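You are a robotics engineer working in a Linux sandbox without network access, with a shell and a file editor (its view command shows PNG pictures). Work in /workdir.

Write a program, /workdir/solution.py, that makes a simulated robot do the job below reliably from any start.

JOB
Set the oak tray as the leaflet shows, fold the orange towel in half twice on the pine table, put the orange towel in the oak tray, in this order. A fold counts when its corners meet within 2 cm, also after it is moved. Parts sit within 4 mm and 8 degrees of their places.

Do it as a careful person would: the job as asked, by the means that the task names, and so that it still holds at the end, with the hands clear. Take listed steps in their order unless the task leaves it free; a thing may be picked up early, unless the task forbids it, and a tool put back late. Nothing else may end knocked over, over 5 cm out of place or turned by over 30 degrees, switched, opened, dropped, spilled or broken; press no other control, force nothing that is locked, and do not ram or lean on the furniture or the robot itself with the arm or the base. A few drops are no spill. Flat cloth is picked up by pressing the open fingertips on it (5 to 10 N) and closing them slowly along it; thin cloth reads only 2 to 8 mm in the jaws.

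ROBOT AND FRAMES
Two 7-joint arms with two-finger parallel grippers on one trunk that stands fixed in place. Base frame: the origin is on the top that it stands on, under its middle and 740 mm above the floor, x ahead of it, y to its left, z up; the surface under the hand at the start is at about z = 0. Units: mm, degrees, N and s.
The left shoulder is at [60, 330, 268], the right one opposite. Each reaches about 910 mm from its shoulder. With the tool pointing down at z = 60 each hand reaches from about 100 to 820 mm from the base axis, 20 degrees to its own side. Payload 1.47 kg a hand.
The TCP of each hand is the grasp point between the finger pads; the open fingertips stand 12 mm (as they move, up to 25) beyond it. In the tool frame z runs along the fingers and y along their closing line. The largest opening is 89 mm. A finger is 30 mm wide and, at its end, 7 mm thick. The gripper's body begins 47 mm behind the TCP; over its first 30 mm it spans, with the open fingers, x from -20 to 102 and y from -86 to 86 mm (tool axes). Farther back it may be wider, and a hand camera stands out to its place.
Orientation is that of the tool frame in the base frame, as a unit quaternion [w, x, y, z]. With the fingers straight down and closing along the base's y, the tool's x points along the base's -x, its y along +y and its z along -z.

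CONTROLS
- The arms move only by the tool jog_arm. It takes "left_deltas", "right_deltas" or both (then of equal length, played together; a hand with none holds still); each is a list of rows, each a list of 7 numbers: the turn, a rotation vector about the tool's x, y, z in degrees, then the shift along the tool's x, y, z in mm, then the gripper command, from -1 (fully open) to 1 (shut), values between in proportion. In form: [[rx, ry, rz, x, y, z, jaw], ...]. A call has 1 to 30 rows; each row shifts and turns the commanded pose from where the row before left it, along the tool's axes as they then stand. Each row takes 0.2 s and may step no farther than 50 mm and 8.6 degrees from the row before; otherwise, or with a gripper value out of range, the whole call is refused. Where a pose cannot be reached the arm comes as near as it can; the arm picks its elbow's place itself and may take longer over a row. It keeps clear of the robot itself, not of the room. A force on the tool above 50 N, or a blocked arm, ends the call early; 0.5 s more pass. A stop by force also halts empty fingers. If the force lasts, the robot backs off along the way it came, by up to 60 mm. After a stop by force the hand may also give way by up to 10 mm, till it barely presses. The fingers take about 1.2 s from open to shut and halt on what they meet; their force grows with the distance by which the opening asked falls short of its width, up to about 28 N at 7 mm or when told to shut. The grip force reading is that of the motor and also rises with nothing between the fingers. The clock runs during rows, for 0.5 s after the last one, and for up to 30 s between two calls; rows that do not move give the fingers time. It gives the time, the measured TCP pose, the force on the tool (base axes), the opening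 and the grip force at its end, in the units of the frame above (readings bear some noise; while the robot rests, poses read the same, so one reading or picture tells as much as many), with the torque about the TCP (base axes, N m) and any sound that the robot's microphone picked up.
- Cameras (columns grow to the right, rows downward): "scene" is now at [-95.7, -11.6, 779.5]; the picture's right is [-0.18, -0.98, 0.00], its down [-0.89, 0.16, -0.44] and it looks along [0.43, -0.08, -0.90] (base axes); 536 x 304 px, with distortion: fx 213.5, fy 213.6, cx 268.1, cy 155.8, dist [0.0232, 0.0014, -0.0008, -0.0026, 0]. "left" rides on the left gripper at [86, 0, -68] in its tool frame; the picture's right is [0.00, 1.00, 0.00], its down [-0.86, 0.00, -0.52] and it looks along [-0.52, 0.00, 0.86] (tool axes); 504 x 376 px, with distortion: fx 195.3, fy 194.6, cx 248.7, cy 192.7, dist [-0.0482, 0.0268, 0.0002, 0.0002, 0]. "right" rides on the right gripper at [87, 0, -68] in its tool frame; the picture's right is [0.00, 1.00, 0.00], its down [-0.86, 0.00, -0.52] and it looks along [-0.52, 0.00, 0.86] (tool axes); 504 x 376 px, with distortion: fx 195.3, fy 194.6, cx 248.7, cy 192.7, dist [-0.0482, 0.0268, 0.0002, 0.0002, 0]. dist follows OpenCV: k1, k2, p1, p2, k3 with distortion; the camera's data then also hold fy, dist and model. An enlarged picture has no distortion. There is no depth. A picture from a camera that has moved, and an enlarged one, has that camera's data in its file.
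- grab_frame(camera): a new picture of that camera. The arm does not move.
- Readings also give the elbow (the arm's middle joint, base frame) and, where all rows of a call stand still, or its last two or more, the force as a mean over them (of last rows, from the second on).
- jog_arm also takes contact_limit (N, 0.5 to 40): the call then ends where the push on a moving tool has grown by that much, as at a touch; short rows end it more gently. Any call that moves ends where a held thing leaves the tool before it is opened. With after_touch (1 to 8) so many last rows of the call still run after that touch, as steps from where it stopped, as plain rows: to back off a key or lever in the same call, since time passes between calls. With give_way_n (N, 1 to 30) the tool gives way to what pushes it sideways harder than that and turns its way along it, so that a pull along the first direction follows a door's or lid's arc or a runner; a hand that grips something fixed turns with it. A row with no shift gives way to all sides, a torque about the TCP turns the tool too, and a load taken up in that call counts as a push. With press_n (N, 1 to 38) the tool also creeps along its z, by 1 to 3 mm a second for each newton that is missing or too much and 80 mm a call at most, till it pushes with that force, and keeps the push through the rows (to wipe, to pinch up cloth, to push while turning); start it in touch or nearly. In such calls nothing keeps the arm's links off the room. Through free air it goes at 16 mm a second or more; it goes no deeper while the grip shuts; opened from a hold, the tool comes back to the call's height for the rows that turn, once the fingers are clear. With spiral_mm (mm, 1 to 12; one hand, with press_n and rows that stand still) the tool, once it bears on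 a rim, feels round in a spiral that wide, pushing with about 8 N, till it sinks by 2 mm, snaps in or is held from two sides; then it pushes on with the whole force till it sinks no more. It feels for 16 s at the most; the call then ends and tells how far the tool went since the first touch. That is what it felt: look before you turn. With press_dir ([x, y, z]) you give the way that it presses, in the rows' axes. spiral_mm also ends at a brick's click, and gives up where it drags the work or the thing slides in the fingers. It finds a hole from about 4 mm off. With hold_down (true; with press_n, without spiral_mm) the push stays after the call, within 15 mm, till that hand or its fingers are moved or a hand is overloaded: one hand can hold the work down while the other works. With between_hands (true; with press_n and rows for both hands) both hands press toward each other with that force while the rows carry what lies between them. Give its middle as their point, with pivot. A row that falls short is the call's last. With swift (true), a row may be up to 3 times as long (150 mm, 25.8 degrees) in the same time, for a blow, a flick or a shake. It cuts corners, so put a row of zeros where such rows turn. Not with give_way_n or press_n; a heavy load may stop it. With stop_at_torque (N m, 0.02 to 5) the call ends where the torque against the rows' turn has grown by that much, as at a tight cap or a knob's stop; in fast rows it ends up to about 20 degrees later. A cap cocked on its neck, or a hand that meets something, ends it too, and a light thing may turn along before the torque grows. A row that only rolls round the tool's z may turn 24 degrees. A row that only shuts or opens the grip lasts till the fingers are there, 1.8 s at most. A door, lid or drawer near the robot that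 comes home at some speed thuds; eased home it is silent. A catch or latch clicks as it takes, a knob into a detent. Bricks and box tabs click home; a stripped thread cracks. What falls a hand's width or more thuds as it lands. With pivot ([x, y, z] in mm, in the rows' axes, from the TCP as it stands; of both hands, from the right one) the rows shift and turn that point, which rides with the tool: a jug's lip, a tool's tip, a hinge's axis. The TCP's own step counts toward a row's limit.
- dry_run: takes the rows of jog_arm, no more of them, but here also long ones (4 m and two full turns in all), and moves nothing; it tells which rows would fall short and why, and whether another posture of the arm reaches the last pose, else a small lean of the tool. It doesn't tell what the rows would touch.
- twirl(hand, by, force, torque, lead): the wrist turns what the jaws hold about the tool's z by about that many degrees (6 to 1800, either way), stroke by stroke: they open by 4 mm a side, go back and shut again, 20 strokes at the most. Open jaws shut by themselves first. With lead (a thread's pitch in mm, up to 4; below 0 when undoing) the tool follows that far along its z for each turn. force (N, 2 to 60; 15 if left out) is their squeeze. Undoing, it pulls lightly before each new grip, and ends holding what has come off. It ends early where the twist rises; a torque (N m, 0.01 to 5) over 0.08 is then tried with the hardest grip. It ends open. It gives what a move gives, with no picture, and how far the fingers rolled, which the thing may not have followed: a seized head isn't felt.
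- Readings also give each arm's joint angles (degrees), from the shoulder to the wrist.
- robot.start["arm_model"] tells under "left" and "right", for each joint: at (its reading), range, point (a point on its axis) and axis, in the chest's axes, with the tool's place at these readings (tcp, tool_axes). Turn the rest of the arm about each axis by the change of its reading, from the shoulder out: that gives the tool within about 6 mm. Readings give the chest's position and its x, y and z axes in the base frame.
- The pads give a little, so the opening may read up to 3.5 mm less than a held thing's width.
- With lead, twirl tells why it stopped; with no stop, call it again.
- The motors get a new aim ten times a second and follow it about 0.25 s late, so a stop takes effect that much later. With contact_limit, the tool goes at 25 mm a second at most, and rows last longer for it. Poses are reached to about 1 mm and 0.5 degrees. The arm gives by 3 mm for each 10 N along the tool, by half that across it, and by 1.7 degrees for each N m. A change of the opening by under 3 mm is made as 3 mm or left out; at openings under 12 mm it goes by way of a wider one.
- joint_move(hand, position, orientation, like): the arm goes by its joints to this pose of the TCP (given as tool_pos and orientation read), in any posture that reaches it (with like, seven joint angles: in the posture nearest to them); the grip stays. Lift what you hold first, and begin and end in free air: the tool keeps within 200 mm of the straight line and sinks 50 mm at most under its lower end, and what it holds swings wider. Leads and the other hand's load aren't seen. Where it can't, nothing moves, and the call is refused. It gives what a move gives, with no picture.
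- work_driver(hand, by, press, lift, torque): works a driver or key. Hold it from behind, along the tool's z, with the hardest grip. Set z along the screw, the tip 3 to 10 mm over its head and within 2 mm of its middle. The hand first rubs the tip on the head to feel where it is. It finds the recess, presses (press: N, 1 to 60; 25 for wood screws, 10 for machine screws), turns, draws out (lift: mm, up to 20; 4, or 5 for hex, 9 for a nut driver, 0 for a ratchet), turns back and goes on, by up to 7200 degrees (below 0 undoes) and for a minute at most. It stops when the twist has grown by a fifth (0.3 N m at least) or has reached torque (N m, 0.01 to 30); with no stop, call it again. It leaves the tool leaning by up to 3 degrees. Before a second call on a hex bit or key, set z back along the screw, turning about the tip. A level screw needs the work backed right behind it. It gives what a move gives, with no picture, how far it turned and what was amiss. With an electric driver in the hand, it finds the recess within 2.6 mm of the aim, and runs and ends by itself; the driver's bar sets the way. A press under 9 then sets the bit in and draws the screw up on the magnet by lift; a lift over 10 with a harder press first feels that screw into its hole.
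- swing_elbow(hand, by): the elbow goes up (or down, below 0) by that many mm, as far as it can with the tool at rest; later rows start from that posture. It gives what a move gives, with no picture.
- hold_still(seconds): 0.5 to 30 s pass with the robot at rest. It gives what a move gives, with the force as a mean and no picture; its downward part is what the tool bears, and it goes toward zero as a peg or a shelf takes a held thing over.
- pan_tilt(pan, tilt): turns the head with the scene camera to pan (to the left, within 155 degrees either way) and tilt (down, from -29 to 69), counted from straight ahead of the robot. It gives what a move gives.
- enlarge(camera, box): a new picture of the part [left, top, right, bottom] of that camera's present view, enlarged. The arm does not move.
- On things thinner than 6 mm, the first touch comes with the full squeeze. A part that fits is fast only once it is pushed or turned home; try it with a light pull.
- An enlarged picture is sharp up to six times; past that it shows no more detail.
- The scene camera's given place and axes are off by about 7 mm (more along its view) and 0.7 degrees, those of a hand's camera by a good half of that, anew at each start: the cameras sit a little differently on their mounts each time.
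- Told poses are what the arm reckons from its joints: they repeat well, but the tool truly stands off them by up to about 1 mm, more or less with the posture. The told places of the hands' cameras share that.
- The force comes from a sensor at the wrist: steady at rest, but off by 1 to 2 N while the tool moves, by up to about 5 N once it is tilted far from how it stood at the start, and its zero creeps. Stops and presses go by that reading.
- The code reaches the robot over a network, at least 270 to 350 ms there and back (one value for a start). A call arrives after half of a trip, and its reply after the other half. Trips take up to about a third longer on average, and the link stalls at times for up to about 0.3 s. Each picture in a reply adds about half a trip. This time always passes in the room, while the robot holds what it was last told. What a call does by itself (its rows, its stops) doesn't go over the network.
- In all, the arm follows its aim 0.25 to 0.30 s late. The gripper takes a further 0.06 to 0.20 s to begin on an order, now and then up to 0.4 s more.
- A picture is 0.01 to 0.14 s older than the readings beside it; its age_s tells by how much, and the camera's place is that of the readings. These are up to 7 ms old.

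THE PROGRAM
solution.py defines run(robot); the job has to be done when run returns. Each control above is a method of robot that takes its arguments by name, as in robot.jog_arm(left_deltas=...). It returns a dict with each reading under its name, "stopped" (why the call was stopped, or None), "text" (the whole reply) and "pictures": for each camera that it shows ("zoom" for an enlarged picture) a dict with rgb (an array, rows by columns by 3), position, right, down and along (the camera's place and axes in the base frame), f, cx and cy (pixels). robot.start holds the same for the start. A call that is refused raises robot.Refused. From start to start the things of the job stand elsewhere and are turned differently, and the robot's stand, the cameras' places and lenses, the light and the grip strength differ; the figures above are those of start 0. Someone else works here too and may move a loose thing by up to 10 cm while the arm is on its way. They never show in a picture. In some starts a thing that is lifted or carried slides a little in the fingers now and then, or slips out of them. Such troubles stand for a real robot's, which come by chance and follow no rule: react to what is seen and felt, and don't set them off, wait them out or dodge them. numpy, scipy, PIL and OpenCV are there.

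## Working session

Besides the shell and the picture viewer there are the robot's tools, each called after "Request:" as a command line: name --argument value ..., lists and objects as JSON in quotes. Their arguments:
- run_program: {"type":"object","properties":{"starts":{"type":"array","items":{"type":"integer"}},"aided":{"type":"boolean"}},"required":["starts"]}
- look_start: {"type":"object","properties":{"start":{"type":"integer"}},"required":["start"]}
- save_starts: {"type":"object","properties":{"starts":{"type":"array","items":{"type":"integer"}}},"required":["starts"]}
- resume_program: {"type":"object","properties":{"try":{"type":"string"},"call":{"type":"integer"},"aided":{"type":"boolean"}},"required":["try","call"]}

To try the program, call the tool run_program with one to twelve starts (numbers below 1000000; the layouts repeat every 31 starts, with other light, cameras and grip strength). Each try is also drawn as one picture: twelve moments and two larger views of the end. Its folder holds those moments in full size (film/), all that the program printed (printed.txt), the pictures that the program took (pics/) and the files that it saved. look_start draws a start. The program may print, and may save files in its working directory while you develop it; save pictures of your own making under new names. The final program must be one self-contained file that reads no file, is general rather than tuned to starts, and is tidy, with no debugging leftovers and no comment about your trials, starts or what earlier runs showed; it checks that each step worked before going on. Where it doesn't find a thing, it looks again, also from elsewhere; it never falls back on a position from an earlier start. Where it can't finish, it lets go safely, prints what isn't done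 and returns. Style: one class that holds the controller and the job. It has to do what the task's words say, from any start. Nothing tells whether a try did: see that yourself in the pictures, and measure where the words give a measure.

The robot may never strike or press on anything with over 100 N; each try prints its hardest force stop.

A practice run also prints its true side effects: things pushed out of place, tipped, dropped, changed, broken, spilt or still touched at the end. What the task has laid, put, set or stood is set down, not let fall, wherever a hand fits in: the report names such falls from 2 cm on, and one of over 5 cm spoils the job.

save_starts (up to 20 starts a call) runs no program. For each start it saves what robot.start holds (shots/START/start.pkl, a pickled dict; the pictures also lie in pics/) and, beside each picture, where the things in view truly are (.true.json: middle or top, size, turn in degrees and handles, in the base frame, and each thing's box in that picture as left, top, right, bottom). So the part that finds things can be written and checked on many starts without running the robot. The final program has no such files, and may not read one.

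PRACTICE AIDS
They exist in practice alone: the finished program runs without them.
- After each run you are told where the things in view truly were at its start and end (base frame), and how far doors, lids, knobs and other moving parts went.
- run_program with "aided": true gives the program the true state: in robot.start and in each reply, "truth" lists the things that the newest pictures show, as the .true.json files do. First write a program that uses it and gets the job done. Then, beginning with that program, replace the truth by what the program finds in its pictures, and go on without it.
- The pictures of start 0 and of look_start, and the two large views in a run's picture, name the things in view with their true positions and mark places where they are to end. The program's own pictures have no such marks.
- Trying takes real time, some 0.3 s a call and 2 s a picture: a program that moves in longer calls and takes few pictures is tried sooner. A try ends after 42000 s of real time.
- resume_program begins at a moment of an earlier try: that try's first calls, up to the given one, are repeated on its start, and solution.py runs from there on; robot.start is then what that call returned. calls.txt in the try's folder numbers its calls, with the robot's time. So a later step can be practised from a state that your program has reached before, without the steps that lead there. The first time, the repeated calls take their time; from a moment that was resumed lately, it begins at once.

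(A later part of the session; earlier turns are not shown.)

```bash
cd /workdir; cat src/3_arm.py src/4_control.py
```

```text
# ---------------------------------------------------------------- arm kinematics

class Arm:
    """One arm's kinematics, worked out for many postures (rows of joint angles) at once."""

    def __init__(self, hand, model):
        self.hand = hand
        self.zero, self.range, self.points, self.axes, self.tcp = (
            np.array(model[key], float) for key in ("at", "range", "point", "axis", "tcp"))
        self.range[[3, 5], 0] = 25, 3  # a straighter elbow or wrist is too near its singularity
        self.tool_axes = np.array(model["tool_axes"]).T
        self.leaflet = np.array([[0.0, 0.0, -1e4]])

    def forward(self, postures):
        turn, shift, points, axes = np.eye(3)[None].repeat(len(postures), 0), SHOULDER[self.hand] * UP, [], []
        for point, axis, change in zip(self.points, self.axes, (postures - self.zero).T):
            points.append(turn @ point + shift)
            axes.append(turn @ axis)
            turn = turn @ rot(change[:, None] * axis)
            shift = points[-1] - turn @ point
        return turn @ self.tcp + shift, turn @ self.tool_axes, np.stack(points, 1), np.stack(axes, 1)

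    def reach(self, postures, pose, rounds, first_joint=0):
        """The least joint changes toward a pose, as the robot's own controller makes them, and what is left."""
        postures = postures.copy()
        for _ in range(rounds):
            tcp, tool, points, axes = self.forward(postures)
            miss = np.c_[pose[0] - tcp, rotvec(pose[1] @ tool.transpose(0, 2, 1))]
            rates = np.concatenate([np.radians(np.cross(axes, tcp[:, None] - points)), axes], 2)[:, first_joint:]
            step = (rates @ np.linalg.solve(rates.transpose(0, 2, 1) @ rates + 1e-3 * np.eye(6), miss[..., None]))[..., 0]
            postures[:, first_joint:] += step / np.maximum(1, abs(step).max(1, keepdims=True) / 25)
        return postures, abs(miss).max(1)

    def postures(self, pose):
        out = bearing(pose[0] - SHOULDER[self.hand])
        roll = SIDE[self.hand] * wrap(out - split(pose[1])[0])
        seeds = np.array([[first, second, 0.8 * wrap(SIDE[self.hand] * out - first), 100, fifth, 50, roll - fifth]
                          for first in range(10, 171, 10) for second in (-40, 40) for fifth in (-80, 0, 80)], float)
        found, miss = self.reach(seeds, pose, 16, first_joint=1)
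        found = wrap(found[miss < 0.5])
        return found[np.unique(np.round(found / 4), axis=0, return_index=True)[1]]

    def room(self, postures):
        """The least margin to the leaflet or the table."""
        tcp, tool, points, axes = self.forward(postures)
        along, inward = SIDE[self.hand] * axes[:, 2], SIDE[self.hand] * axes[:, 1]
        sheet = (self.leaflet - points[0, 0]).T
        a, b, c = along @ sheet, inward @ sheet, np.cross(along, inward) @ sheet
        upper_arm = np.sqrt((a - a.clip(0, 290)) ** 2 + (b - b.clip(0, 85)) ** 2 + c ** 2).min(1) - 62
        links = np.stack([points[:, 3], points[:, [3, 5]].mean(1), points[:, 5], points[:, 6] - 97 * tool[:, :, 2]], 1)
        forearm = norm(links[:, :, None] - self.leaflet).min((1, 2)) - 75
        wrist = norm((tcp - 130 * tool[:, :, 2])[:, None] - self.leaflet).min(1) - 50
        return np.min([upper_arm, forearm, wrist, links[..., 2].min(1) - 140], 0)

    def rehearse(self, postures, poses):
        """The least room, and the least margin to a joint's stop, on the way through the poses from each posture."""
        margins = []
        for pose in poses:
            postures, miss = self.reach(postures, pose, 3)
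            stops = np.minimum(postures - self.range[:, 0], self.range[:, 1] - postures).min(1)
            margins.append([self.room(postures), np.where(miss > 3, -miss - 20, stops)])
        return np.min(margins, 0)


def coordinates(hand, pose, roll=0.0):
    """A pose as position, heading and lean, the heading unwound to where the wrist can roll."""
    heading, lean = split(pose[1])
    middle = bearing(pose[0] - SHOULDER[hand]) - SIDE[hand] * roll
    return np.r_[pose[0], middle + wrap(heading - middle), lean]


def tracks(starts, paths, step, turn):
    """Each hand's path cut into small steps, the hands passing their waypoints together."""
    rows = {hand: [starts[hand]] for hand in paths}
    for goals in zip(*paths.values()):
        ends = {hand: coordinates(hand, goal) for hand, goal in zip(paths, goals)}
        gaps = [ends[hand] - rows[hand][-1] for hand in paths]
        count = int(max(max(norm(gap[:3]) / step, (abs(gap[3]) + norm(gap[4:])) / turn) for gap in gaps)) + 1
        for hand in paths:
            rows[hand] += list(np.linspace(rows[hand][-1], ends[hand], count + 1)[1:])
    return {hand: [(row[:3], rot(row[4:]) @ attitude(row[3])) for row in rows[hand]] for hand in paths}


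# ---------------------------------------------------------------- controller and job

class Job:
    GRIP_HEIGHT = {"yellow": 4, "pink": 4, "teal": 4, "crock": 6, "cork": 6.5, "dish": 9, "soap": 7}
    HOLDER = {"cork": "crock", "soap": "dish"}
    SEAT_HEIGHT = {"cork": 25.5, "soap": 13}
    SURVEY = {"left": [(450, 300, 300, -135, 0, 0), (540, 320, 240, -90, 30, -20), (470, 260, 250, -45, 0, 0),
                       (480, 200, 210, -10, 28, -90), (500, 330, 230, 10, 22, 150), (480, 420, 280, -60, 20, 30),
                       (450, 500, 300, -90, 0, 0)],
              "right": [(450, -260, 300, 135, 0, 0), (580, -250, 240, 90, 30, 0), (520, -240, 230, 45, 0, 0),
                        (430, -270, 230, 0, 22, 180), (450, -110, 230, 0, 0, 0), (430, 80, 220, -15, 25, 110),
                        (520, -20, 230, -60, 0, 0)]}

    def __init__(self, robot):
        self.robot, self.last = robot, robot.start
        self.arms = {hand: Arm(hand, robot.start["arm_model"][hand]) for hand in SIDE}
        self.opening = {hand: FULL_OPEN for hand in SIDE}
        self.mount = {camera: np.zeros(6) for camera in ("scene", *SIDE)}
        self.lens = {hand: View(robot.start["pictures"][hand], np.zeros(6)) for hand in SIDE}
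        for hand, lens in self.lens.items():
            lens.pose = compose(inverse(self.pose(hand)), lens.told)
        self.where, self.match, self.set, self.held = {}, {}, [], None
        self.cloth = np.zeros((0, 3))

    # ------------------------------------------------------------ moving

    def call(self, control, **arguments):
        reply = getattr(self.robot, control)(**arguments)
        if "left_tool_pos" in reply:
            self.last = reply
        if self.held:
            name, hand, hold = self.held
            if "left the tool" in reply["text"] or self.width(hand) < 12:
                self.held = None
            else:
                self.where[name] = compose(self.pose(hand), inverse(hold))
        return reply

    def pose(self, hand):
        w, *vector = self.last[hand + "_orientation"]
        return np.array(self.last[hand + "_tool_pos"], float), Rotation.from_quat([*vector, w]).as_matrix()

    def width(self, hand):
        return self.last[hand + "_width"]

    def joints(self, hand):
        return np.array([self.last[hand + "_joint angles"]], float)

    def here(self, hand):
        return coordinates(hand, self.pose(hand), self.joints(hand)[0, 6])

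    def jaw(self, hand):
        return float(1 - 2 * min(self.opening[hand] / FULL_OPEN, 1))

    def plan(self, hand, path, sway=150):
        """The room that the arm has along a path, and the posture to begin it in if the present one won't do."""
        arm, now = self.arms[hand], self.joints(hand)
        direct = arm.rehearse(now, tracks({hand: self.here(hand)}, {hand: path}, 50, 12)[hand][1:]).min()
        if direct >= 10:
            return direct, None
        postures = arm.postures(path[0])
        if not len(postures):
            return direct, None
        room = arm.rehearse(postures, tracks({hand: coordinates(hand, path[0])}, {hand: path[1:]}, 50, 12)[hand]).min(0)
        start, end = self.pose(hand), path[0]
        corners = np.r_[np.concatenate(hand_pieces(self.width(hand))), [[102, 0, -47]]]
        floor = min(placed(start, corners)[:, 2].min(), placed(end, corners)[:, 2].min(), 120) - 25
        for share in np.linspace(0.1, 0.9, 7):
            between = now + share * (postures - now)
            tcp, tool = arm.forward(between)[:2]
            off = norm(tcp - start[0] - share * (end[0] - start[0]))
            lowest = tcp[:, 2] + (tool[:, 2] @ corners.T).min(1)
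            room = np.min([room, arm.room(between) + 4, sway + 10 - off, lowest - floor,
                           tcp[:, 2] - min(start[0][2], end[0][2]) + 45], 0)
        best = np.argmax(np.minimum(room, 16) - abs(postures - now).max(1) / 40)
        return (room[best], postures[best]) if room[best] > direct + 2 else (direct, None)

    def ready(self, hand, path, sway=150, least=-6):
        """Goes to the start of a path, in a posture from which the arm can follow all of it."""
        room, posture = self.plan(hand, path, sway)
        if room < least:
            raise Setback(f"the {hand} arm has no room for that")
        if posture is not None:
            *vector, w = Rotation.from_matrix(path[0][1]).as_quat().tolist()
            try:
                self.call("joint_move", hand=hand, position=path[0][0].tolist(), orientation=[w, *vector],
                          like=posture.tolist())
            except self.robot.Refused:
                pass
        self.move(hand, path[0])

    def follow(self, paths, step=45, **options):
        """Moves the hands through their waypoints. With a contact limit, tells whether something was touched."""
        rows = {}
        for hand, poses in tracks({hand: self.here(hand) for hand in paths}, paths, step, 8).items():
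            arm, now = self.arms[hand], self.joints(hand)
            if arm.rehearse(now, poses)[0, 0] < min(-12, arm.room(now)[0] - 5):
                raise Setback(f"the {hand} arm would run out of room")
            steps = [compose(inverse(a), b) for a, b in zip(poses, poses[1:])]
            rows[hand + "_deltas"] = [np.r_[rotvec(turn), shift, self.jaw(hand)].tolist() for shift, turn in steps]
        for first in range(0, len(steps), 30):
            reply = self.call("jog_arm", **{key: value[first:first + 30] for key, value in rows.items()}, **options)
            if reply["stopped"] and "contact_limit" in options and "left the tool" not in reply["stopped"]:
                return True
            if reply["stopped"] or "out of reach" in reply["text"]:
                raise Setback(reply["stopped"] or "a pose is out of reach")
        return False

    def move(self, hand, *path, **options):
        return self.follow({hand: path}, **options)

    def grip(self, hands, width):
        """Opens or shuts the jaws. A grip that stalls before it squeezes is eased and shut again."""
        self.opening.update({hand: width for hand in hands})
        self.call("jog_arm", **{hand + "_deltas": [[0] * 6 + [self.jaw(hand)]] for hand in hands})
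        for hand in list(hands) * 2:
            if width == 0 and self.last[hand + "_gripper_force"] < 13:
                eased = 1 - 2 * min((self.width(hand) + 6) / FULL_OPEN, 1)
                self.call("jog_arm", **{hand + "_deltas": [[0] * 6 + [eased], [0] * 6 + [1]]})

    def press(self, hand, force, **options):
        self.call("jog_arm", **{hand + "_deltas": [[0] * 6 + [self.jaw(hand)]] * 7}, press_n=force, **options)

    def rise(self, hand, height):
        position, axes = self.pose(hand)
        if position[2] < height - 5:
            self.move(hand, (at(position, height), axes), step=30)

    def park(self, hand):
        home = np.array([440.0, -470 * SIDE[hand], 290]), attitude(70 * SIDE[hand])
        if norm(self.pose(hand)[0] - home[0]) > 50:
            self.rise(hand, 170)
            if self.plan(hand, [home])[0] < 4:
                self.rise(hand, 260)
            self.ready(hand, [home], sway=200, least=-12)

    def clearance(self, points, ignore=(), table=True):
        """How near points come to the table, the cloths and the other things."""
        gaps = [points[:, 2].min() + 3] * table
        for name, pose in self.where.items():
            x, y, z = within(pose, points).T
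            if name == "leaflet":
                gaps.append(np.maximum(0.877 * (x - 94) + 0.48 * z, abs(y) - 210).min())
            elif name == "tray":
                outside = np.max([abs(x) - 135, abs(y) - 140, z + 3 - np.where(x > 53, WELL_TOP, TRAY_RIM)], 0)
                in_bay = np.min([88 - abs(x - BAY_MIDDLE[0]), 131 - abs(y), z + 3 - TRAY_FLOOR], 0)
                gaps.append(np.maximum(outside, in_bay).min() + 99 * (name in ignore))
            elif name not in ignore:
                gaps.append(SHAPES[name].distance(pose, points).min())
        if len(self.cloth):
            gaps.append(np.maximum(KDTree(self.cloth[:, :2]).query(points[:, :2])[0], points[:, 2] - 80).min() + 2)
        return min(gaps)

    # ------------------------------------------------------------ looking

    def view_of(self, camera, picture):
        pieces = [placed(self.pose(camera), piece) for piece in hand_pieces(self.width(camera))] if camera in SIDE else []
        return View(picture, self.mount[camera], pieces)

    def look(self, camera):
        return self.view_of(camera, self.call("grab_frame", camera=camera)["pictures"][camera])

    def close_up(self, hand, point, radius):
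        lens = self.lens[hand]
        corners = within(self.pose(hand), point) + box((-radius, radius), (-radius, radius), [0]) @ lens.pose[1].T
        pixels = np.int32(np.clip(lens.project(corners), 0, np.array(lens.clear.shape[::-1]) - 1))
        if np.ptp(pixels, axis=0).min() < 40:
            return self.look(hand)
        reply = self.call("enlarge", camera=hand, box=np.r_[pixels.min(0), pixels.max(0)].tolist())
        return self.view_of(hand, reply["pictures"]["zoom"])

    def survey(self):
        """Looks the table over with both hands, calibrates their cameras and finds everything."""
        views = {hand: [self.look(hand)] for hand in SIDE}
        self.follow({hand: [(at(self.pose(hand)[0] * [0.9, 1, 1], 300), self.pose(hand)[1])] for hand in SIDE})
        for stops in zip(*self.SURVEY.values()):
            self.follow({hand: [(np.array(stop[:3], float), attitude(*stop[3:]))] for hand, stop in zip(SIDE, stops)})
            for hand in SIDE:
                views[hand].append(self.look(hand))
        for hand in SIDE:
            self.mount[hand] = calibrate(views[hand])
            for view in views[hand]:
                view.remount(self.mount[hand])
        for name in ("leaflet", "tray", "board", *PARTS):
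            self.where[name] = search(name, views["right"][2:] + views["left"][3:5], self.open_table(name))[1]
        self.cloth = Outline(views["left"][1:4], 12, self.bare_table()).inside
        sheet = [(94 - z * 145 / 265, y, z) for z, count in ((265, 22), (200, 8), (130, 8), (60, 8))
                 for y in np.linspace(-210, 210, count)]
        for arm in self.arms.values():
            arm.leaflet = placed(self.where["leaflet"], sheet)

    def open_table(self, name):
        if name == "leaflet":
            return GRID[..., 0] < 320
        x, y, _ = np.moveaxis(within(self.where["leaflet"], GRID), -1, 0)
        in_reach = np.min([norm(GRID - at(shoulder, 0)) for shoulder in SHOULDER.values()], 0) < 690
        return ((x > 105) | (abs(y) > 220)) & (abs(GRID[..., 0] - 450) < 270) & in_reach

    def bare_table(self):
        """The spots of an outline that are not on the tray or the board, whose wood is nearly the towel's colour."""
        return np.all([SHAPES[name].distance(self.where[name], Outline.SPOTS + 4 * UP) > 5 for name in ("tray", "board")], 0)

    def find_again(self, name, tried):
        """Looks the whole table over for a thing that is not at the spots tried."""
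        self.park("left")
        self.rise("right", 200)
        views = []
        for stop in self.SURVEY["right"][1:]:
            self.ready("right", [(np.array(stop[:3], float), attitude(*stop[3:]))])
            views.append(self.look("right"))
        untried = np.all([norm(GRID - at(point, 0)) > 35 for point in tried], 0)
        self.where[name] = search(name, views, self.open_table(name) & untried)[1]

    def focus(self, name):
        """The point to look at: a part's middle, or the tray's next empty well."""
        if name in PARTS:
            return np.minimum(self.where[name][0], [np.inf, np.inf, 55])
        empty = [(80, 0.8 * well[1], WELL_TOP) for part, well in WELLS.items() if part not in self.set]
        return placed(self.where[name], (empty + [(50, 0, WELL_TOP)])[0])

    def view_on(self, hand, name):
        """A close view of a thing, less what the parts in the hand or in the tray cover."""
        view = self.close_up(hand, self.focus(name), 75 if name in PARTS else 300 if self.held or "dish" in self.set else 150)
        for part in self.set * (name == "tray") + list(self.held[:1] if self.held else ()):
            view.hide(placed(self.where[part], SHAPES[part].points))
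        return view

    def still_there(self, hand, name):
        view, before = self.view_on(hand, name), self.where[name]
        if name in PARTS:
            score, pose = refine(SHAPES[name], [view], before, [3, 3, 0], [0, 0, 4])
        else:
            score, pose = locate(name, [view], before, self.open_table(name))
        across = np.cross(pose[0] - before[0], unit(before[0] - view.pose[0]))
        return score > 0.45 * self.match[name] and norm(across) < (4 if name in PARTS else 6)

    def keep_track(self, views, but):
        """Follows loose parts that someone has moved, so that the hands keep clear of them."""
        for name in set(BRIGHT_PARTS) - {but, *self.set, self.held and self.held[0]}:
            points = placed(self.where[name], 0.7 * SHAPES[name].points)[None]
            in_sight = [view for view in views if sample(view.clear, view.project(points)).all()]
            if in_sight and colour_vote(SHAPES[name].colour, in_sight, points).mean() < 0.1:
                score, pose = search(name, views, self.open_table(name) & (norm(GRID - at(points[0, 0], 0)) < 125))
                if score > 0.25:
                    self.where[name] = pose

    def inspect(self, name):
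        """Measures a thing from opposite sides, and searches for it if it has gone."""
        tried, height = [], 210 if name == "tray" and "dish" in self.set else 150
        for attempt in range(6):
            middle, paths = self.focus(name), {}
            for hand in ("right", "left")[:1 + (name in PARTS)]:
                out = bearing(middle - SHOULDER[hand]) / 2 + 25 * (attempt % 2)
                headings = sorted((out - 75, out + 75), key=lambda heading: abs(heading - self.here(hand)[3]))
                paths[hand] = [(at(middle, height) + 15 * toward(heading), attitude(heading)) for heading in headings]
            hand = self.held[1] if self.held else max(paths, key=lambda hand: min(self.plan(hand, paths[hand])[0], 4))
            self.park(other(hand))
            self.rise(hand, 150)
            self.ready(hand, paths[hand])
            views, wide = [self.view_on(hand, name)], [self.look(hand)]
            self.move(hand, paths[hand][1])
            views.append(self.view_on(hand, name))
            self.keep_track(wide + [self.look(hand)], name)
            score, pose = locate(name, views, self.where[name], self.open_table(name))
            if score > 0.32 - 0.01 * attempt:
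                self.where[name], self.match[name] = pose, score
                if norm(self.focus(name) - middle) < 30:
                    return views
            elif attempt % 2:
                tried.append(middle)
                self.find_again(name, tried)
        raise Setback(f"the {name} is not to be seen")
```

```bash
cd /workdir; cat src/5_tray.py; cat dev/trace.py dev/m_t.py dev/mk.sh dev/tw.sh dev/lib.py dev/mont.py
```

```text
    # ------------------------------------------------------------ setting the tray

    def seat(self, name):
        """The pose in which a part is to end."""
        if name in self.HOLDER:
            holder = self.where[self.HOLDER[name]]
            return holder[0] + self.SEAT_HEIGHT[name] * UP, rot(UP * bearing(holder[1][:, 0]))
        height = TRAY_FLOOR + SHAPES[name].rest_height(np.eye(3))
        return compose(self.where["tray"], (at(WELLS[name], height), np.eye(3)))

    def seated(self, name):
        off, turn = compose(inverse(self.seat(name)), self.where[name])
        aligned = SHAPES[name].round or abs(wrap(bearing(turn[:, 0]), 180)) < 6
        centred = norm(off[:2]) < (3 if name == "soap" else 5)
        down = abs(off[2]) < (4 if name in ("crock", "cork", "dish") else 10)
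        return centred and aligned and down and angle_between(turn[:, 2], UP) < 7

    def holds(self, name, pitches):
        """Ways to take a part: the tool's pose in the part's frame, and the part's width between the fingers."""
        shape, axes = SHAPES[name], self.where[name][1]
        level = bearing(axes[2]) if shape.round else 0
        for yaw, pitch in itertools.product(range(0, 360, 15 if shape.round else 90), pitches):
            tool = attitude(level + yaw) @ rot(LEFT * pitch)
            width = np.ptp(shape.points @ tool[:, 1])
            if width < 65 and abs(axes[2] @ tool[:, 1]) < (0.45 if axes[2, 2] > 0.7 else 0.2):
                yield (self.GRIP_HEIGHT[name] * UP - (tip_length(width) - 6) * tool[:, 2], tool), width

    def route(self, grasp, target):
        """Over a part, down to it, up over everything, across and down."""
        return [(at(grasp[0] - 50 * grasp[1][:, 2], 160), grasp[1]), (grasp[0] - 50 * grasp[1][:, 2], grasp[1]), grasp,
                (at(grasp[0], 150), grasp[1]), (at(target[0], 150), target[1]), target]

    def choose(self, name, hands, pitches, goals):
        """The hand, hold and goal with the most room for the fingers and the arm at both ends."""
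        options = []
        for hold, width in self.holds(name, pitches):
            grasp = compose(self.where[name], hold)
            gap = min(self.clearance(placed(grasp, hand_cloud(w)), [name]) for w in (width, width + 16))
            options.append((min(gap, 10) - abs(wrap(split(grasp[1])[0] - 20)) / 90, gap, hold, width, grasp))
        trials = []
        for merit, gap, hold, width, grasp in sorted(options, key=lambda option: -option[0])[:8]:
            ranked, cloud = [], hand_cloud(width + 12)
            for goal in goals:
                target = compose(goal, hold)
                end_gap = self.clearance(placed(target, cloud), [name, self.HOLDER.get(name)])
                turn = norm(rotvec(target[1] @ grasp[1].T))
                ranked.append((merit + min(end_gap, 10) - turn / 120, min(gap, end_gap), hold, width, grasp, goal))
            trials += sorted(ranked, key=lambda trial: -trial[0])[:8]
        best = None
        for _, gap, hold, width, grasp, goal in sorted(trials, key=lambda trial: -trial[0]):
            for hand in hands:
                if best is None or min(3 * gap, 8) > best[0]:
                    room = min(self.plan(hand, self.route(grasp, compose(goal, hold)))[0], 3 * gap, 8)
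                    if best is None or room > best[0]:
                        best = room, hand, hold, width, goal
        if best is None or best[0] < -6:
            raise Setback(f"there is no room to take the {name}")
        return best[1:]

    def fetch(self, name, hand, hold, width, goal):
        """Takes a part and brings it over its goal, no higher than the things in its way call for."""
        route = self.route(compose(self.where[name], hold), compose(goal, hold))
        self.park(other(hand))
        self.opening[hand] = width + 16
        self.ready(hand, route)
        for stage, care in zip(route[1:3], ({}, {"contact_limit": 5})):
            if not self.still_there(hand, name):
                raise Setback(f"the {name} has moved")
            if self.move(hand, stage, **care):
                raise Setback(f"the fingers met something on the way to the {name}")
        self.grip([hand], 0)
        if abs(self.width(hand) + 0.5 - width) > 5:
            raise Setback(f"the jaws did not get the {name}")
        self.held = name, hand, hold
        cloud = np.r_[hand_cloud(width), within(hold, SHAPES[name].points)]
        for height in range(int(max(route[2][0][2], route[5][0][2])) + 30, 200, 10):
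            way = [(at(position, height), axes) for position, axes in route[3:5]]
            poses = tracks({hand: coordinates(hand, way[0])}, {hand: way[1:]}, 15, 8)[hand]
            if self.clearance(np.concatenate([placed(pose, cloud) for pose in poses]), [name]) > 14:
                break
        self.move(hand, *way, step=30)

    def let_go(self, hand, extra=12):
        self.held = None
        self.grip([hand], self.width(hand) + extra)
        self.rise(hand, 160)
        self.opening[hand] = FULL_OPEN

    def free_spots(self, name):
        """Spots on the table that the right hand can reach, the clearest first."""
        spots = [p for p in box(range(420, 640, 20), range(-200, 240, 20), [5]) if norm((p - SHOULDER["right"])[:2]) < 660]
        spots.sort(key=lambda p: norm(p - [440, np.clip(self.where[name][0][1], 0, 160), 0]))
        return sorted(spots, key=lambda p: -min(self.clearance(p + ring(0, 25), [name], table=False), 20))

    def set_down(self, spot):
        """Lowers the held part onto the table, turned as it is."""
        name, hand, hold = self.held
        axes = self.where[name][1]
        target = compose((at(spot, SHAPES[name].rest_height(axes)), axes), hold)
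        if norm((self.pose(hand)[0] - target[0])[:2]) > 20:
            self.rise(hand, 150)
            self.ready(hand, [(at(target[0], 150), target[1]), target])
        self.move(hand, raised(target, 25), step=30)
        self.move(hand, raised(target, -6), contact_limit=3, step=3)
        self.let_go(hand, 20)

    def stand_up(self, name):
        """Stands a part upright on a free spot of the table, where the right hand can take it."""
        height = SHAPES[name].rest_height(np.eye(3))
        goals = [(at(spot, height), axes) for spot in self.free_spots(name)[:12:2] for axes in turned(45)]
        pitches = (0,) if self.where[name][1][2, 2] > 0.7 else (-65, -45, -35, 35, 45, 65)
        hand, hold, width, goal = self.choose(name, ("right", "left"), pitches, goals)
        self.fetch(name, hand, hold, width, goal)
        self.set_down(goal[0])

    def insert(self, name):
        """Takes an upright part and lowers it into its place, trying spots round about while it lands on a rim."""
        goals = [compose(self.seat(name), (np.zeros(3), axes)) for axes in turned(30 if SHAPES[name].round else 180)]
        hand, hold, width, goal = self.choose(name, ["right"], [0], goals)
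        over_seat = compose(inverse(self.seat(name)), compose(goal, hold))
        self.fetch(name, hand, hold, width, goal)
        if not self.still_there(hand, self.HOLDER.get(name, "tray")):
            self.inspect_tray()
        target = compose(self.seat(name), over_seat)
        self.move(hand, (at(target[0], self.pose(hand)[0][2]), target[1]), raised(target, 22), step=25)
        for radius, angle in [(0, 0), *itertools.product((3, 6), range(0, 360, 60))]:
            aim = target[0] + radius * toward(angle + 10 * radius), target[1]
            if radius:
                lifted = raised(self.pose(hand), 15)
                self.move(hand, lifted, (at(aim[0], lifted[0][2]), aim[1]), step=8)
            self.move(hand, raised(aim, -3), contact_limit=3, step=2.5)
            if self.pose(hand)[0][2] - target[0][2] > 4:
                self.press(hand, 8)
            if name in self.HOLDER or self.pose(hand)[0][2] - target[0][2] < 9.5:
                self.let_go(hand)
                self.where[name] = compose(aim, inverse(hold))
                return
        raise Setback(f"the {name} does not go in")

    def press_cork(self, hand):
        """Pushes the cork home with the shut fingertips, no harder than it takes."""
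        position = self.where["cork"][0]
        home = spot(position, attitude(20), self.seat("crock")[0][2] + self.SEAT_HEIGHT["cork"] + 10.5)
        self.opening[hand] = 8
        self.ready(hand, [raised(home, 70), home])
        self.move(hand, raised(home, 16), step=25)
        self.move(hand, raised(home, -3), contact_limit=3, step=2.5)
        for force in (12, 24, 36):
            self.press(hand, force)
            if self.pose(hand)[0][2] < home[0][2] + 1:
                break
        self.rise(hand, 150)
        self.opening[hand] = FULL_OPEN

    def level_camera(self):
        """The tray lies on the table, so the height at which it is seen is an error of the right camera's mount."""
        views = self.inspect("tray")
        seen = np.array([placed(fit_wells(view, self.where["tray"], WELLS.values(), True), at(WELLS["teal"], 0))
                         for view in views])
        errors = seen - at(seen.mean(0), 0)
        self.mount["right"][:3] -= np.mean([error @ view.told[1] for error, view in zip(errors, views)], 0)

    def inspect_tray(self):
        """Measures the tray, finely by its empty wells. The parts set in it go along if it has been moved."""
        before = self.where["tray"]
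        views = self.inspect("tray")
        level = at(self.where["tray"][0], 0), self.where["tray"][1]
        wells = [well for name, well in WELLS.items() if name not in self.set]
        first, second = (fit_wells(view, level, wells, False) if wells else level for view in views)
        self.where["tray"] = (first[0] + second[0]) / 2, rot(rotvec(second[1] @ first[1].T) / 2) @ first[1]
        if norm(self.where["tray"][0] - before[0]) > 8:
            for name in self.set:
                self.where[name] = compose(self.where["tray"], compose(inverse(before), self.where[name]))
        return views

    def check_tray(self):
        """Whether all parts show in their places; those that don't are to be set anew."""
        views = self.inspect_tray()
        for view in views:
            view.clear[:] = 1
        for name in set(self.set) - set(self.HOLDER.values()):
            points = placed(self.where[name], 0.9 * SHAPES[name].points)
            if colour_vote(SHAPES[name].colour, views, points[None]).mean() < 0.1:
                self.set.remove(name)
        return len(self.set) == len(PARTS)

    def make_room(self, name):
        """Measures the loose parts near a part anew, and moves one away that is close beside it."""
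        gaps = {near: norm(self.where[near][0] - self.where[name][0]) for near in PARTS if near not in (name, *self.set)}
        for near in sorted(gaps, key=gaps.get)[:3]:
            if gaps[near] < 160:
                self.inspect(near)
            if norm(self.where[near][0] - self.where[name][0]) < 60:
                return self.stand_up(near)

    def set_part(self, name):
        setbacks = pressed = 0
        for attempt in range(14):
            try:
                if setbacks >= 2:
                    setbacks = 0
                    self.make_room(name)
                if name in WELLS and attempt == 0:
                    self.inspect_tray()
                self.inspect(name)
                if name in WELLS and attempt and not self.seated(name):
                    self.inspect_tray()
                off, turn = compose(inverse(self.seat(name)), self.where[name])
                in_mouth = name == "cork" and norm(off[:2]) < 5 and turn[2, 2] > 0.97
                if in_mouth and not (pressed and self.seated(name)):
                    pressed += 1
                    self.press_cork("right")
                elif self.seated(name):
                    return self.set.append(name)
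                elif turn[2, 2] < 0.7 or norm((self.where[name][0] - SHOULDER["right"])[:2]) > 690:
                    self.stand_up(name)
                else:
                    self.insert(name)
            except Setback as setback:
                print(f"Trying again: {setback}")
                setbacks += 1
                self.free_hands()
        raise Setback(f"the {name} is not in its place")

    def free_hands(self):
        for free in self.free_spots(self.held[0])[:40:5] if self.held else ():
            with contextlib.suppress(Setback):
                if self.held:
                    self.set_down(free)
        for hand in SIDE:
            if self.opening[hand] < FULL_OPEN:
                self.let_go(hand, 12 * (self.opening[hand] == 0))

    def set_tray(self):
        self.level_camera()
        for _ in range(3):
            for name in PARTS:
                if name not in self.set:
                    self.set_part(name)
            if self.check_tray():
                return
        raise Setback("the parts do not stay in their places")


# ---- dev-only tracing
import json, time, pickle, os, traceback
_N={'yellow':'yellow miniature','pink':'pink miniature','teal':'teal miniature','crock':'stoneware crock','cork':'wide cork','dish':'china dish','soap':'olive soap tablet','tray':'oak tray','board':'toiletries board','leaflet':'oak tray leaflet'}
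_S={'job':None,'truth':{},'n':0,'depth':0}
def _f(a):
    if isinstance(a,tuple) and len(a)==2 and getattr(a[1],'shape',0)==(3,3): return f"({_f(a[0])} y{bearing(a[1][:,0]):.0f} t{angle_between(a[1][:,2],UP):.0f})"
    if isinstance(a,np.ndarray): return '['+','.join(_f(x) for x in a)+']' if a.size<13 else '..'
    if isinstance(a,(list,tuple)): return '['+','.join(_f(x) for x in a)+']' if len(a)<8 else '..'
    if isinstance(a,dict): return '{'+','.join(f'{k}:{_f(x)}' for k,x in a.items())+'}'
    if isinstance(a,(float,np.floating)): return ('%.2f'%a if abs(a)<1 else '%.1f'%a if abs(a)<30 else '%.0f'%a).replace('0.','.',int(abs(a)<1))
    return str(a) if isinstance(a,(str,int,bool,np.bool_,np.integer,type(None))) else '_'
def say(*a):
    with open('say.txt','a') as f: print(f"#{_S['n']}",*map(_f,a),file=f)
def _err(name,pose):
    t=_S['truth'].get(_N[name])
    return t and ('err',(pose[0]-t['centre'])[:2+(name in PARTS)].round(1),'' if SHAPES[name].round else wrap(bearing(pose[1][:,0])-t['yaw'],90),t['tilt'])
def towel(tag=''):
    t=_S['truth'].get('orange towel')
    if t: k=np.array(t['own_corners']); say('TOWEL',tag,k.astype(int),t['lies_open'],'top',int(t['top_z']),'d',[int(norm(k[i]-k[j])) for i,j in ((0,1),(1,2),(2,3),(3,0),(0,2),(1,3))]); return k
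_call=Job.call
def _logged(self,name,**kw):
    _S['job']=self
    try: r=_call(self,name,**kw)
    except self.robot.Refused as e: _S['n']+=1; say('REFUSED',name,str(e)[:200]); raise
    _S['n']+=1
    _S['truth'].update({t['name']:t for t in r.get('truth',[]) if 'top' not in t})
    with open('log.jsonl','a') as f: f.write(json.dumps({'call':name,'n':_S['n'],'camera':kw.get('camera'),'mount':self.mount,**{k:v for k,v in r.items() if k not in ('pictures','text')}},default=lambda a:a.tolist())+'\n')
    pickle.dump((_S['n'],dict({k:v for k,v in self.__dict__.items() if k not in ('robot','last','arms','lens')},cloth=np.int16(self.cloth[::3]),sheet=np.float32(self.arms['left'].leaflet))),open('states.pkl','ab'))
    extra=[l[:130] for l in r['text'].split('\n') if not l.startswith(('time_s','left_','right_','chest','head pan','taken','hardest','stops so')) and 'joints allow' not in l and 'times; it' not in l and 'as much as was asked' not in l]
    if extra: say('TEXT',name,extra)
    if 'contact_limit' in kw and r['stopped'] or 'press_n' in kw: h='left' if 'left_deltas' in kw else 'right'; say('touch',h[0],str(r[h+'_tool_pos']),r[h+'_force'])
    return r
Job.call=_logged
def _wrap(owner,name,after):
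    fn=owner[name] if isinstance(owner,dict) else getattr(owner,name,None)
    if fn is None: return
    def w(*a,**k):
        _S['depth']+=isinstance(owner,dict)
        try: r=fn(*a,**k)
        finally: _S['depth']-=isinstance(owner,dict)
        if not _S['depth']: after(r,*a)
        return r
    owner.__setitem__(name,w) if isinstance(owner,dict) else setattr(owner,name,w)
_name=lambda sh:[k for k,v in SHAPES.items() if v is sh][0]
def _draw(tag,sh,views,pose):
    v=views[-1]; im=v.rgb[:,:,::-1].copy(); im[v.clear==0]=im[v.clear==0]//4*3+np.uint8([60,0,0])
    for q in v.project(sh.outline(pose,v.pose[0],120)[0]): cv2.circle(im,tuple(int(x) for x in q*16),20,(0,0,255),-1,cv2.LINE_AA,4)
    cv2.imwrite(f"o{_S['n']:03d}_{tag}_{_name(sh)}.jpg",im)
for _k in ('search','locate'): _wrap(globals(),_k,lambda r,n,v,*a:(say('search' if len(v)>1 else 'refine',n,r[0],r[1],*(_err(n,r[1]) or ())),_draw('search',SHAPES[n],v,r[1])))
_wrap(globals(),'refine',lambda r,sh,v,p,*a:(say('refine',_name(sh),r[0],r[1][0]-p[0],angle_between(r[1][1][:,2],p[1][:,2]),*(_err(_name(sh),r[1]) or ())),_draw('refine',sh,v,r[1])))
_wrap(globals(),'colour_vote',lambda r,c,v,p:len(p)==1 and r.mean()<.2 and say('vote',r.mean(),p.mean(1)[0]))
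_wrap(globals(),'calibrate',lambda r,v:say('calib',r))
_wrap(Job,'choose',lambda r,s,n,*a:say('choose',n,r[0],compose(s.where[n],r[1]),r[2],compose(r[3],r[1])))
_wrap(Job,'grip',lambda r,s,hs,w:w==0 and say('grip',*[(h[0],s.width(h),s.last[h+'_gripper_force']) for h in hs]))
_wrap(Job,'seated',lambda r,s,n:say('seated',n,r,compose(inverse(s.seat(n)),s.where[n])))
_wrap(Job,'inspect_tray',lambda r,s:say('tray',s.where['tray'],*(_err('tray',s.where['tray']) or ())))
_ready=Job.ready
def _r(self,hand,path,sway=150,**k):
    room,p=self.plan(hand,path,sway)
    if room<6: say('TIGHT',hand,room,path[0])
    _ready(self,hand,path,sway,**k)
Job.ready=_r
_init=Setback.__init__
def _sb(self,m):
    say('SETBACK',m[:110]); _init(self,m); _S[m]=_S.get(m,0)+1
    if _S[m]>_S.get('max',2): raise RuntimeError('dev stop')
Setback.__init__=_sb
def save(j,tag): pickle.dump({k:v for k,v in j.__dict__.items() if k in ('mount','where','opening')},open(f"state_{tag}.pkl",'wb')); say('SAVED',tag)
def guarded(main):
    def run(robot):
        try: main(robot)
        except Setback: pass
        except Exception: say('CRASH '+traceback.format_exc()[-500:] if 'dev stop' not in traceback.format_exc()[-12:] else 'DEV STOP')
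    return run
def boot(robot):
    import base64,zlib
    robot.start['pictures']={h:robot.grab_frame(camera=h)['pictures'][h] for h in SIDE}; _S['n']+=2
    for h in SIDE: open('log.jsonl','a').write(json.dumps({'call':'grab_frame','n':1+(h=='right'),'camera':h,**{k:v for k,v in robot.start.items() if k.startswith(('left_','right_'))}})+'\n')
    j=Job(robot); j.look('scene')
    if _STATE:
        st=pickle.loads(zlib.decompress(base64.b64decode(_STATE)))
        for a in j.arms.values(): a.leaflet=st['sheet']
        j.__dict__.update(st)
    else:
        for n,full in _N.items():
            t=_S['truth'].get(full)
            if t: j.where[n]=(np.array(t['centre'])*[1,1,n in PARTS],rot(UP*(t['yaw']-90*(n in('board','leaflet')))))
    return j
def _corners():
    t=_S['truth'].get('orange towel'); return np.array(t['own_corners']) if t else np.zeros((4,3))
_oi=Outline.__init__
def _o(self,views,height,*a,**k):
    _oi(self,views,height,*a,**k); K=_corners(); lo=np.r_[self.points.min(0)[:2]-25]; hi=self.points.max(0)[:2]+25
    G=np.stack(np.meshgrid(np.arange(hi[0],lo[0],-1.),np.arange(hi[1],lo[1],-1.),float(height),indexing='ij'),-1)[:,:,0]
    im=sample(views[-1].rgb,views[-1].project(G))[:,:,::-1].copy(); P=lambda p:np.int32((hi-p[...,:2])[...,::-1])
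    cv2.polylines(im,[P(self.points)],True,(255,0,0),1)
    for i,c in enumerate(K): cv2.circle(im,tuple(P(c).tolist()),2,(0,160,0),-1); cv2.putText(im,str(i),tuple((P(c)+[3,-3]).tolist()),0,.4,(0,120,0),1)
    for p,d,an in self.tips(): cv2.line(im,tuple(P(p).tolist()),tuple(P(p+15*toward(d)).tolist()),(255,255,255),1)
    cv2.imwrite(f"c{_S['n']:03d}.jpg",im); f,h=self.frame(90)
    say('outline',int(self.area/100),2*h,f[0][:2],bearing(f[1][:,0]),'tips',[(int(an),int(norm(K[:,:2]-p[:2]).argmin()),(K[norm(K[:,:2]-p[:2]).argmin()]-p)[:2]@rot(UP*d)[:2,:2]) for p,d,an in self.tips()[:4]]); towel()
Outline.__init__=_o
def _tl(r,views):
    K=_corners(); say('tail',r[0],r[1],'err',r[0]-K[K[:,2].argmin()]); v=views[-1]; im=v.rgb[:,:,::-1].copy(); cv2.polylines(im,[cloth_patch(v.redness()*v.clear,.66)[1]],True,(255,0,0),1)
    cv2.circle(im,tuple(np.int32(v.project(r[0])).tolist()),3,(0,255,0),1); cv2.imwrite(f"t{_S['n']:03d}.jpg",im)
_wrap(globals(),'lowest_corner',_tl)
_wrap(Job,'take_diagonal',lambda r,s,*a:towel('caught %d'%r))
def clear_table(j):
    j.survey(); j.level_camera(); T=_S['truth']
    for n in PARTS[:4]:
        if j.where[n][0][0]>372 and j.where[n][0][1]>j.lane()-50: j.set_part(n)
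    j.park('right')
@guarded
def run(robot):
    j = Job(robot); clear_table(j); say('CLEARED')
    o=j.see_towel(j.cloth.mean(0),10,240)
    j.take_long_edge(j.take_diagonal(o)-5)
    j.fold_lengthwise(j.see_towel(np.array([570,j.lane()+195,0]),4))
    j.park('right')
    j.fold_across(j.see_towel(np.array([550,j.lane()+195,0]),8))
    j.see_towel(np.array([570,j.lane()+100,0]),12,200)
#!/bin/bash
# mk.sh MAIN [RUN N] : dev build = src + trace + main (+ the job's state at my call number N of RUN, for boot())
cd /workdir; rm -f tmp/v.png; cat src/[0-8]*.py dev/trace.py dev/$1.py > solution.py
python3 - $2 $3 >> solution.py <<'P'
import sys,pickle,zlib,base64
st=None
if len(sys.argv)>2:
    f=open(f'runs/{sys.argv[1]}/states.pkl','rb')
    while True:
        try: n,s=pickle.load(f)
        except EOFError: break
        if n>int(sys.argv[2]): break
    st=base64.b64encode(zlib.compress(pickle.dumps(s)))
print('_STATE=',st)
P
python3 -m py_compile solution.py
#!/bin/bash
# tw.sh RUN [starts] : towel lines
for d in /workdir/runs/$1_start${2:-*}; do echo "== ${d##*/}"; sed -n '/CLEARED/,$p' $d/say.txt | grep -vE "${3:-touch|CLEARED}" | cut -c1-${4:-150}; done
import sys, glob, json, pickle, time
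sys.path.insert(0,'/workdir/dev')
from data import *
open('/workdir/tmp/all.py','w').write(''.join(open(_f).read() for _f in sorted(glob.glob('/workdir/src/[0-9]*.py'))))
exec(compile(open('/workdir/tmp/all.py').read(),'/workdir/tmp/all.py','exec'))
np.set_printoptions(precision=1,suppress=True,linewidth=200)
NAMES={'yellow':'yellow miniature','pink':'pink miniature','teal':'teal miniature','crock':'stoneware crock','cork':'wide cork','dish':'china dish','soap':'olive soap tablet','tray':'oak tray','board':'toiletries board','leaflet':'oak tray leaflet'}
CAM=(np.array([86.5,0,-68]),np.array([[0,1,0],[-.856,0,-.517],[-.517,0,.856]]).T)
def view(p,x,full=None,width=88.8):
    q=full or p; tool=compose((q['position'],np.c_[q['right'],q['down'],q['along']]),inverse(CAM))
    return View(p,x,[placed(tool,k) for k in hand_pieces(width)])
def draw(v,items,crop=None,size=250):
    im=v.rgb[:,:,::-1].copy(); im[v.clear==0]=im[v.clear==0]//2+np.uint8([100,0,0]); o=np.zeros(2); k=1
    if crop is not None:
        c=v.project(crop[0]); r=norm(v.project(crop[0]+crop[1]*v.pose[1][:,0])-c); k=size/2/r; o=c-r
        im=cv2.warpAffine(im,np.array([[k,0,-k*o[0]],[0,k,-k*o[1]]]),(size,size),flags=cv2.INTER_CUBIC)
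    for sh,pose in items:
        for q in (v.project(sh.outline(pose,v.pose[0],70)[0])-o)*k: cv2.circle(im,tuple(np.int32(q*16)),14,(0,0,255),-1,cv2.LINE_AA,4)
    return im
class Run:
    def __init__(s,d):
        s.d=d if d.startswith('runs') else 'runs/'+d; s.log={r['n']:r for r in log(s.d)}
        fs=[f for f in sorted(glob.glob(s.d+'/pics/*.png')) if not f.split('/')[-1].startswith('000_')]
        ns=[n for n,r in s.log.items() if r['call'] in ('grab_frame','enlarge')]
        s.files=dict(zip(ns,fs))
    def state(s,n): return [r for k,r in s.log.items() if k<=n and 'left_tool_pos' in r][-1]
    def pose(s,n,h):
        r=s.state(n); w,*v=r[h+'_orientation']; return np.array(r[h+'_tool_pos']),Rotation.from_quat([*v,w]).as_matrix()
    def view(s,n,mount=None):
        c=s.log[n]['camera']; m=np.array(s.log[max(s.log)]['mount'][c]) if mount is None else mount
        return View(load(s.files[n]),m,[placed(s.pose(n,c),k) for k in hand_pieces(s.state(n)[c+'_width'])] if c!='scene' else [])
    def truth(s,n,name):
        return [t for k,r in s.log.items() if k<=n for t in r.get('truth',[]) if t['name']==NAMES.get(name,name) and 'top' not in t][-1]
def states(R):
    f=open(R.d+'/states.pkl','rb'); S={}
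    while True:
        try: n,s=pickle.load(f); S[n]=s
        except EOFError: return S
def cases(pattern,kind='search',names=PARTS,last=260):
    import re
    for d in sorted(glob.glob('runs/'+pattern)):
        R=Run(d); S=states(R); seen=set()
        for l in open(d+'/say.txt'):
            m=re.match(r'#(\d+) '+kind+r' (\w+)',l)
            if m and 24<int(m[1])<last and m[2] in names and R.log[int(m[1])]['call']=='enlarge':
                n,name=int(m[1]),m[2]; t=R.truth(n,name); key=(name,*t['centre'],len(S[n]['set']))
                if key in seen: continue
                seen.add(key); vs=[R.view(k) for k in [k for k in R.files if k<=n][-2 if kind=='search' else -1:]]
                for p in S[n]['set']*(name=='tray')+list(S[n]['held'][:1] if S[n]['held'] else ()):
                    for v in vs[-1:] if S[n]['held'] and p==S[n]['held'][0] else vs: v.hide(placed(S[n]['where'][p],SHAPES[p].points))
                yield d[5:],n,name,vs,t
class Fake:
    Refused=KeyError
    def __init__(s): s.start=pickle.load(open('/workdir/shots/0/start.pkl','rb'))
def job_at(R,n):
    j=Job(Fake()); st=states(R)[n]; j.__dict__.update(st); j.last=R.state(n)
    for a in j.arms.values(): a.leaflet=st['sheet']
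    return j
def rectify(v,pose,xs,ys,z):
    G=np.stack(np.meshgrid(xs,ys,float(z),indexing='ij'),-1)[:,:,0]; return sample(v.rgb,v.project(placed(pose,G)))[:,:,::-1].copy()
import sys, cv2, numpy as np
def mont(ims, cols, scale=1.0, labels=None):
    ims=[cv2.imread(i) if isinstance(i,str) else i for i in ims]
    ims=[cv2.cvtColor(i,cv2.COLOR_GRAY2BGR) if i.ndim==2 else i for i in ims]
    ims=[cv2.resize(i,None,fx=scale,fy=scale,interpolation=cv2.INTER_AREA if scale<1 else cv2.INTER_CUBIC) for i in ims]
    h=max(i.shape[0] for i in ims); w=max(i.shape[1] for i in ims)
    rows=(len(ims)+cols-1)//cols
    out=np.zeros((rows*h,cols*w,3),np.uint8)
    for k,i in enumerate(ims):
        y,x=k//cols*h,k%cols*w
        out[y:y+i.shape[0],x:x+i.shape[1]]=i
        if labels: 
            cv2.putText(out,str(labels[k]),(x+3,y+13),0,.42,(0,0,0),3); cv2.putText(out,str(labels[k]),(x+3,y+13),0,.42,(0,255,0),1)
    return out
if __name__=='__main__':
    fs=sys.argv[3:]
    cv2.imwrite('/workdir/tmp/v.png',mont(fs,int(sys.argv[1]),float(sys.argv[2]),[f.split('start')[-1].replace('/pics','').replace('.png','') for f in fs]))
```

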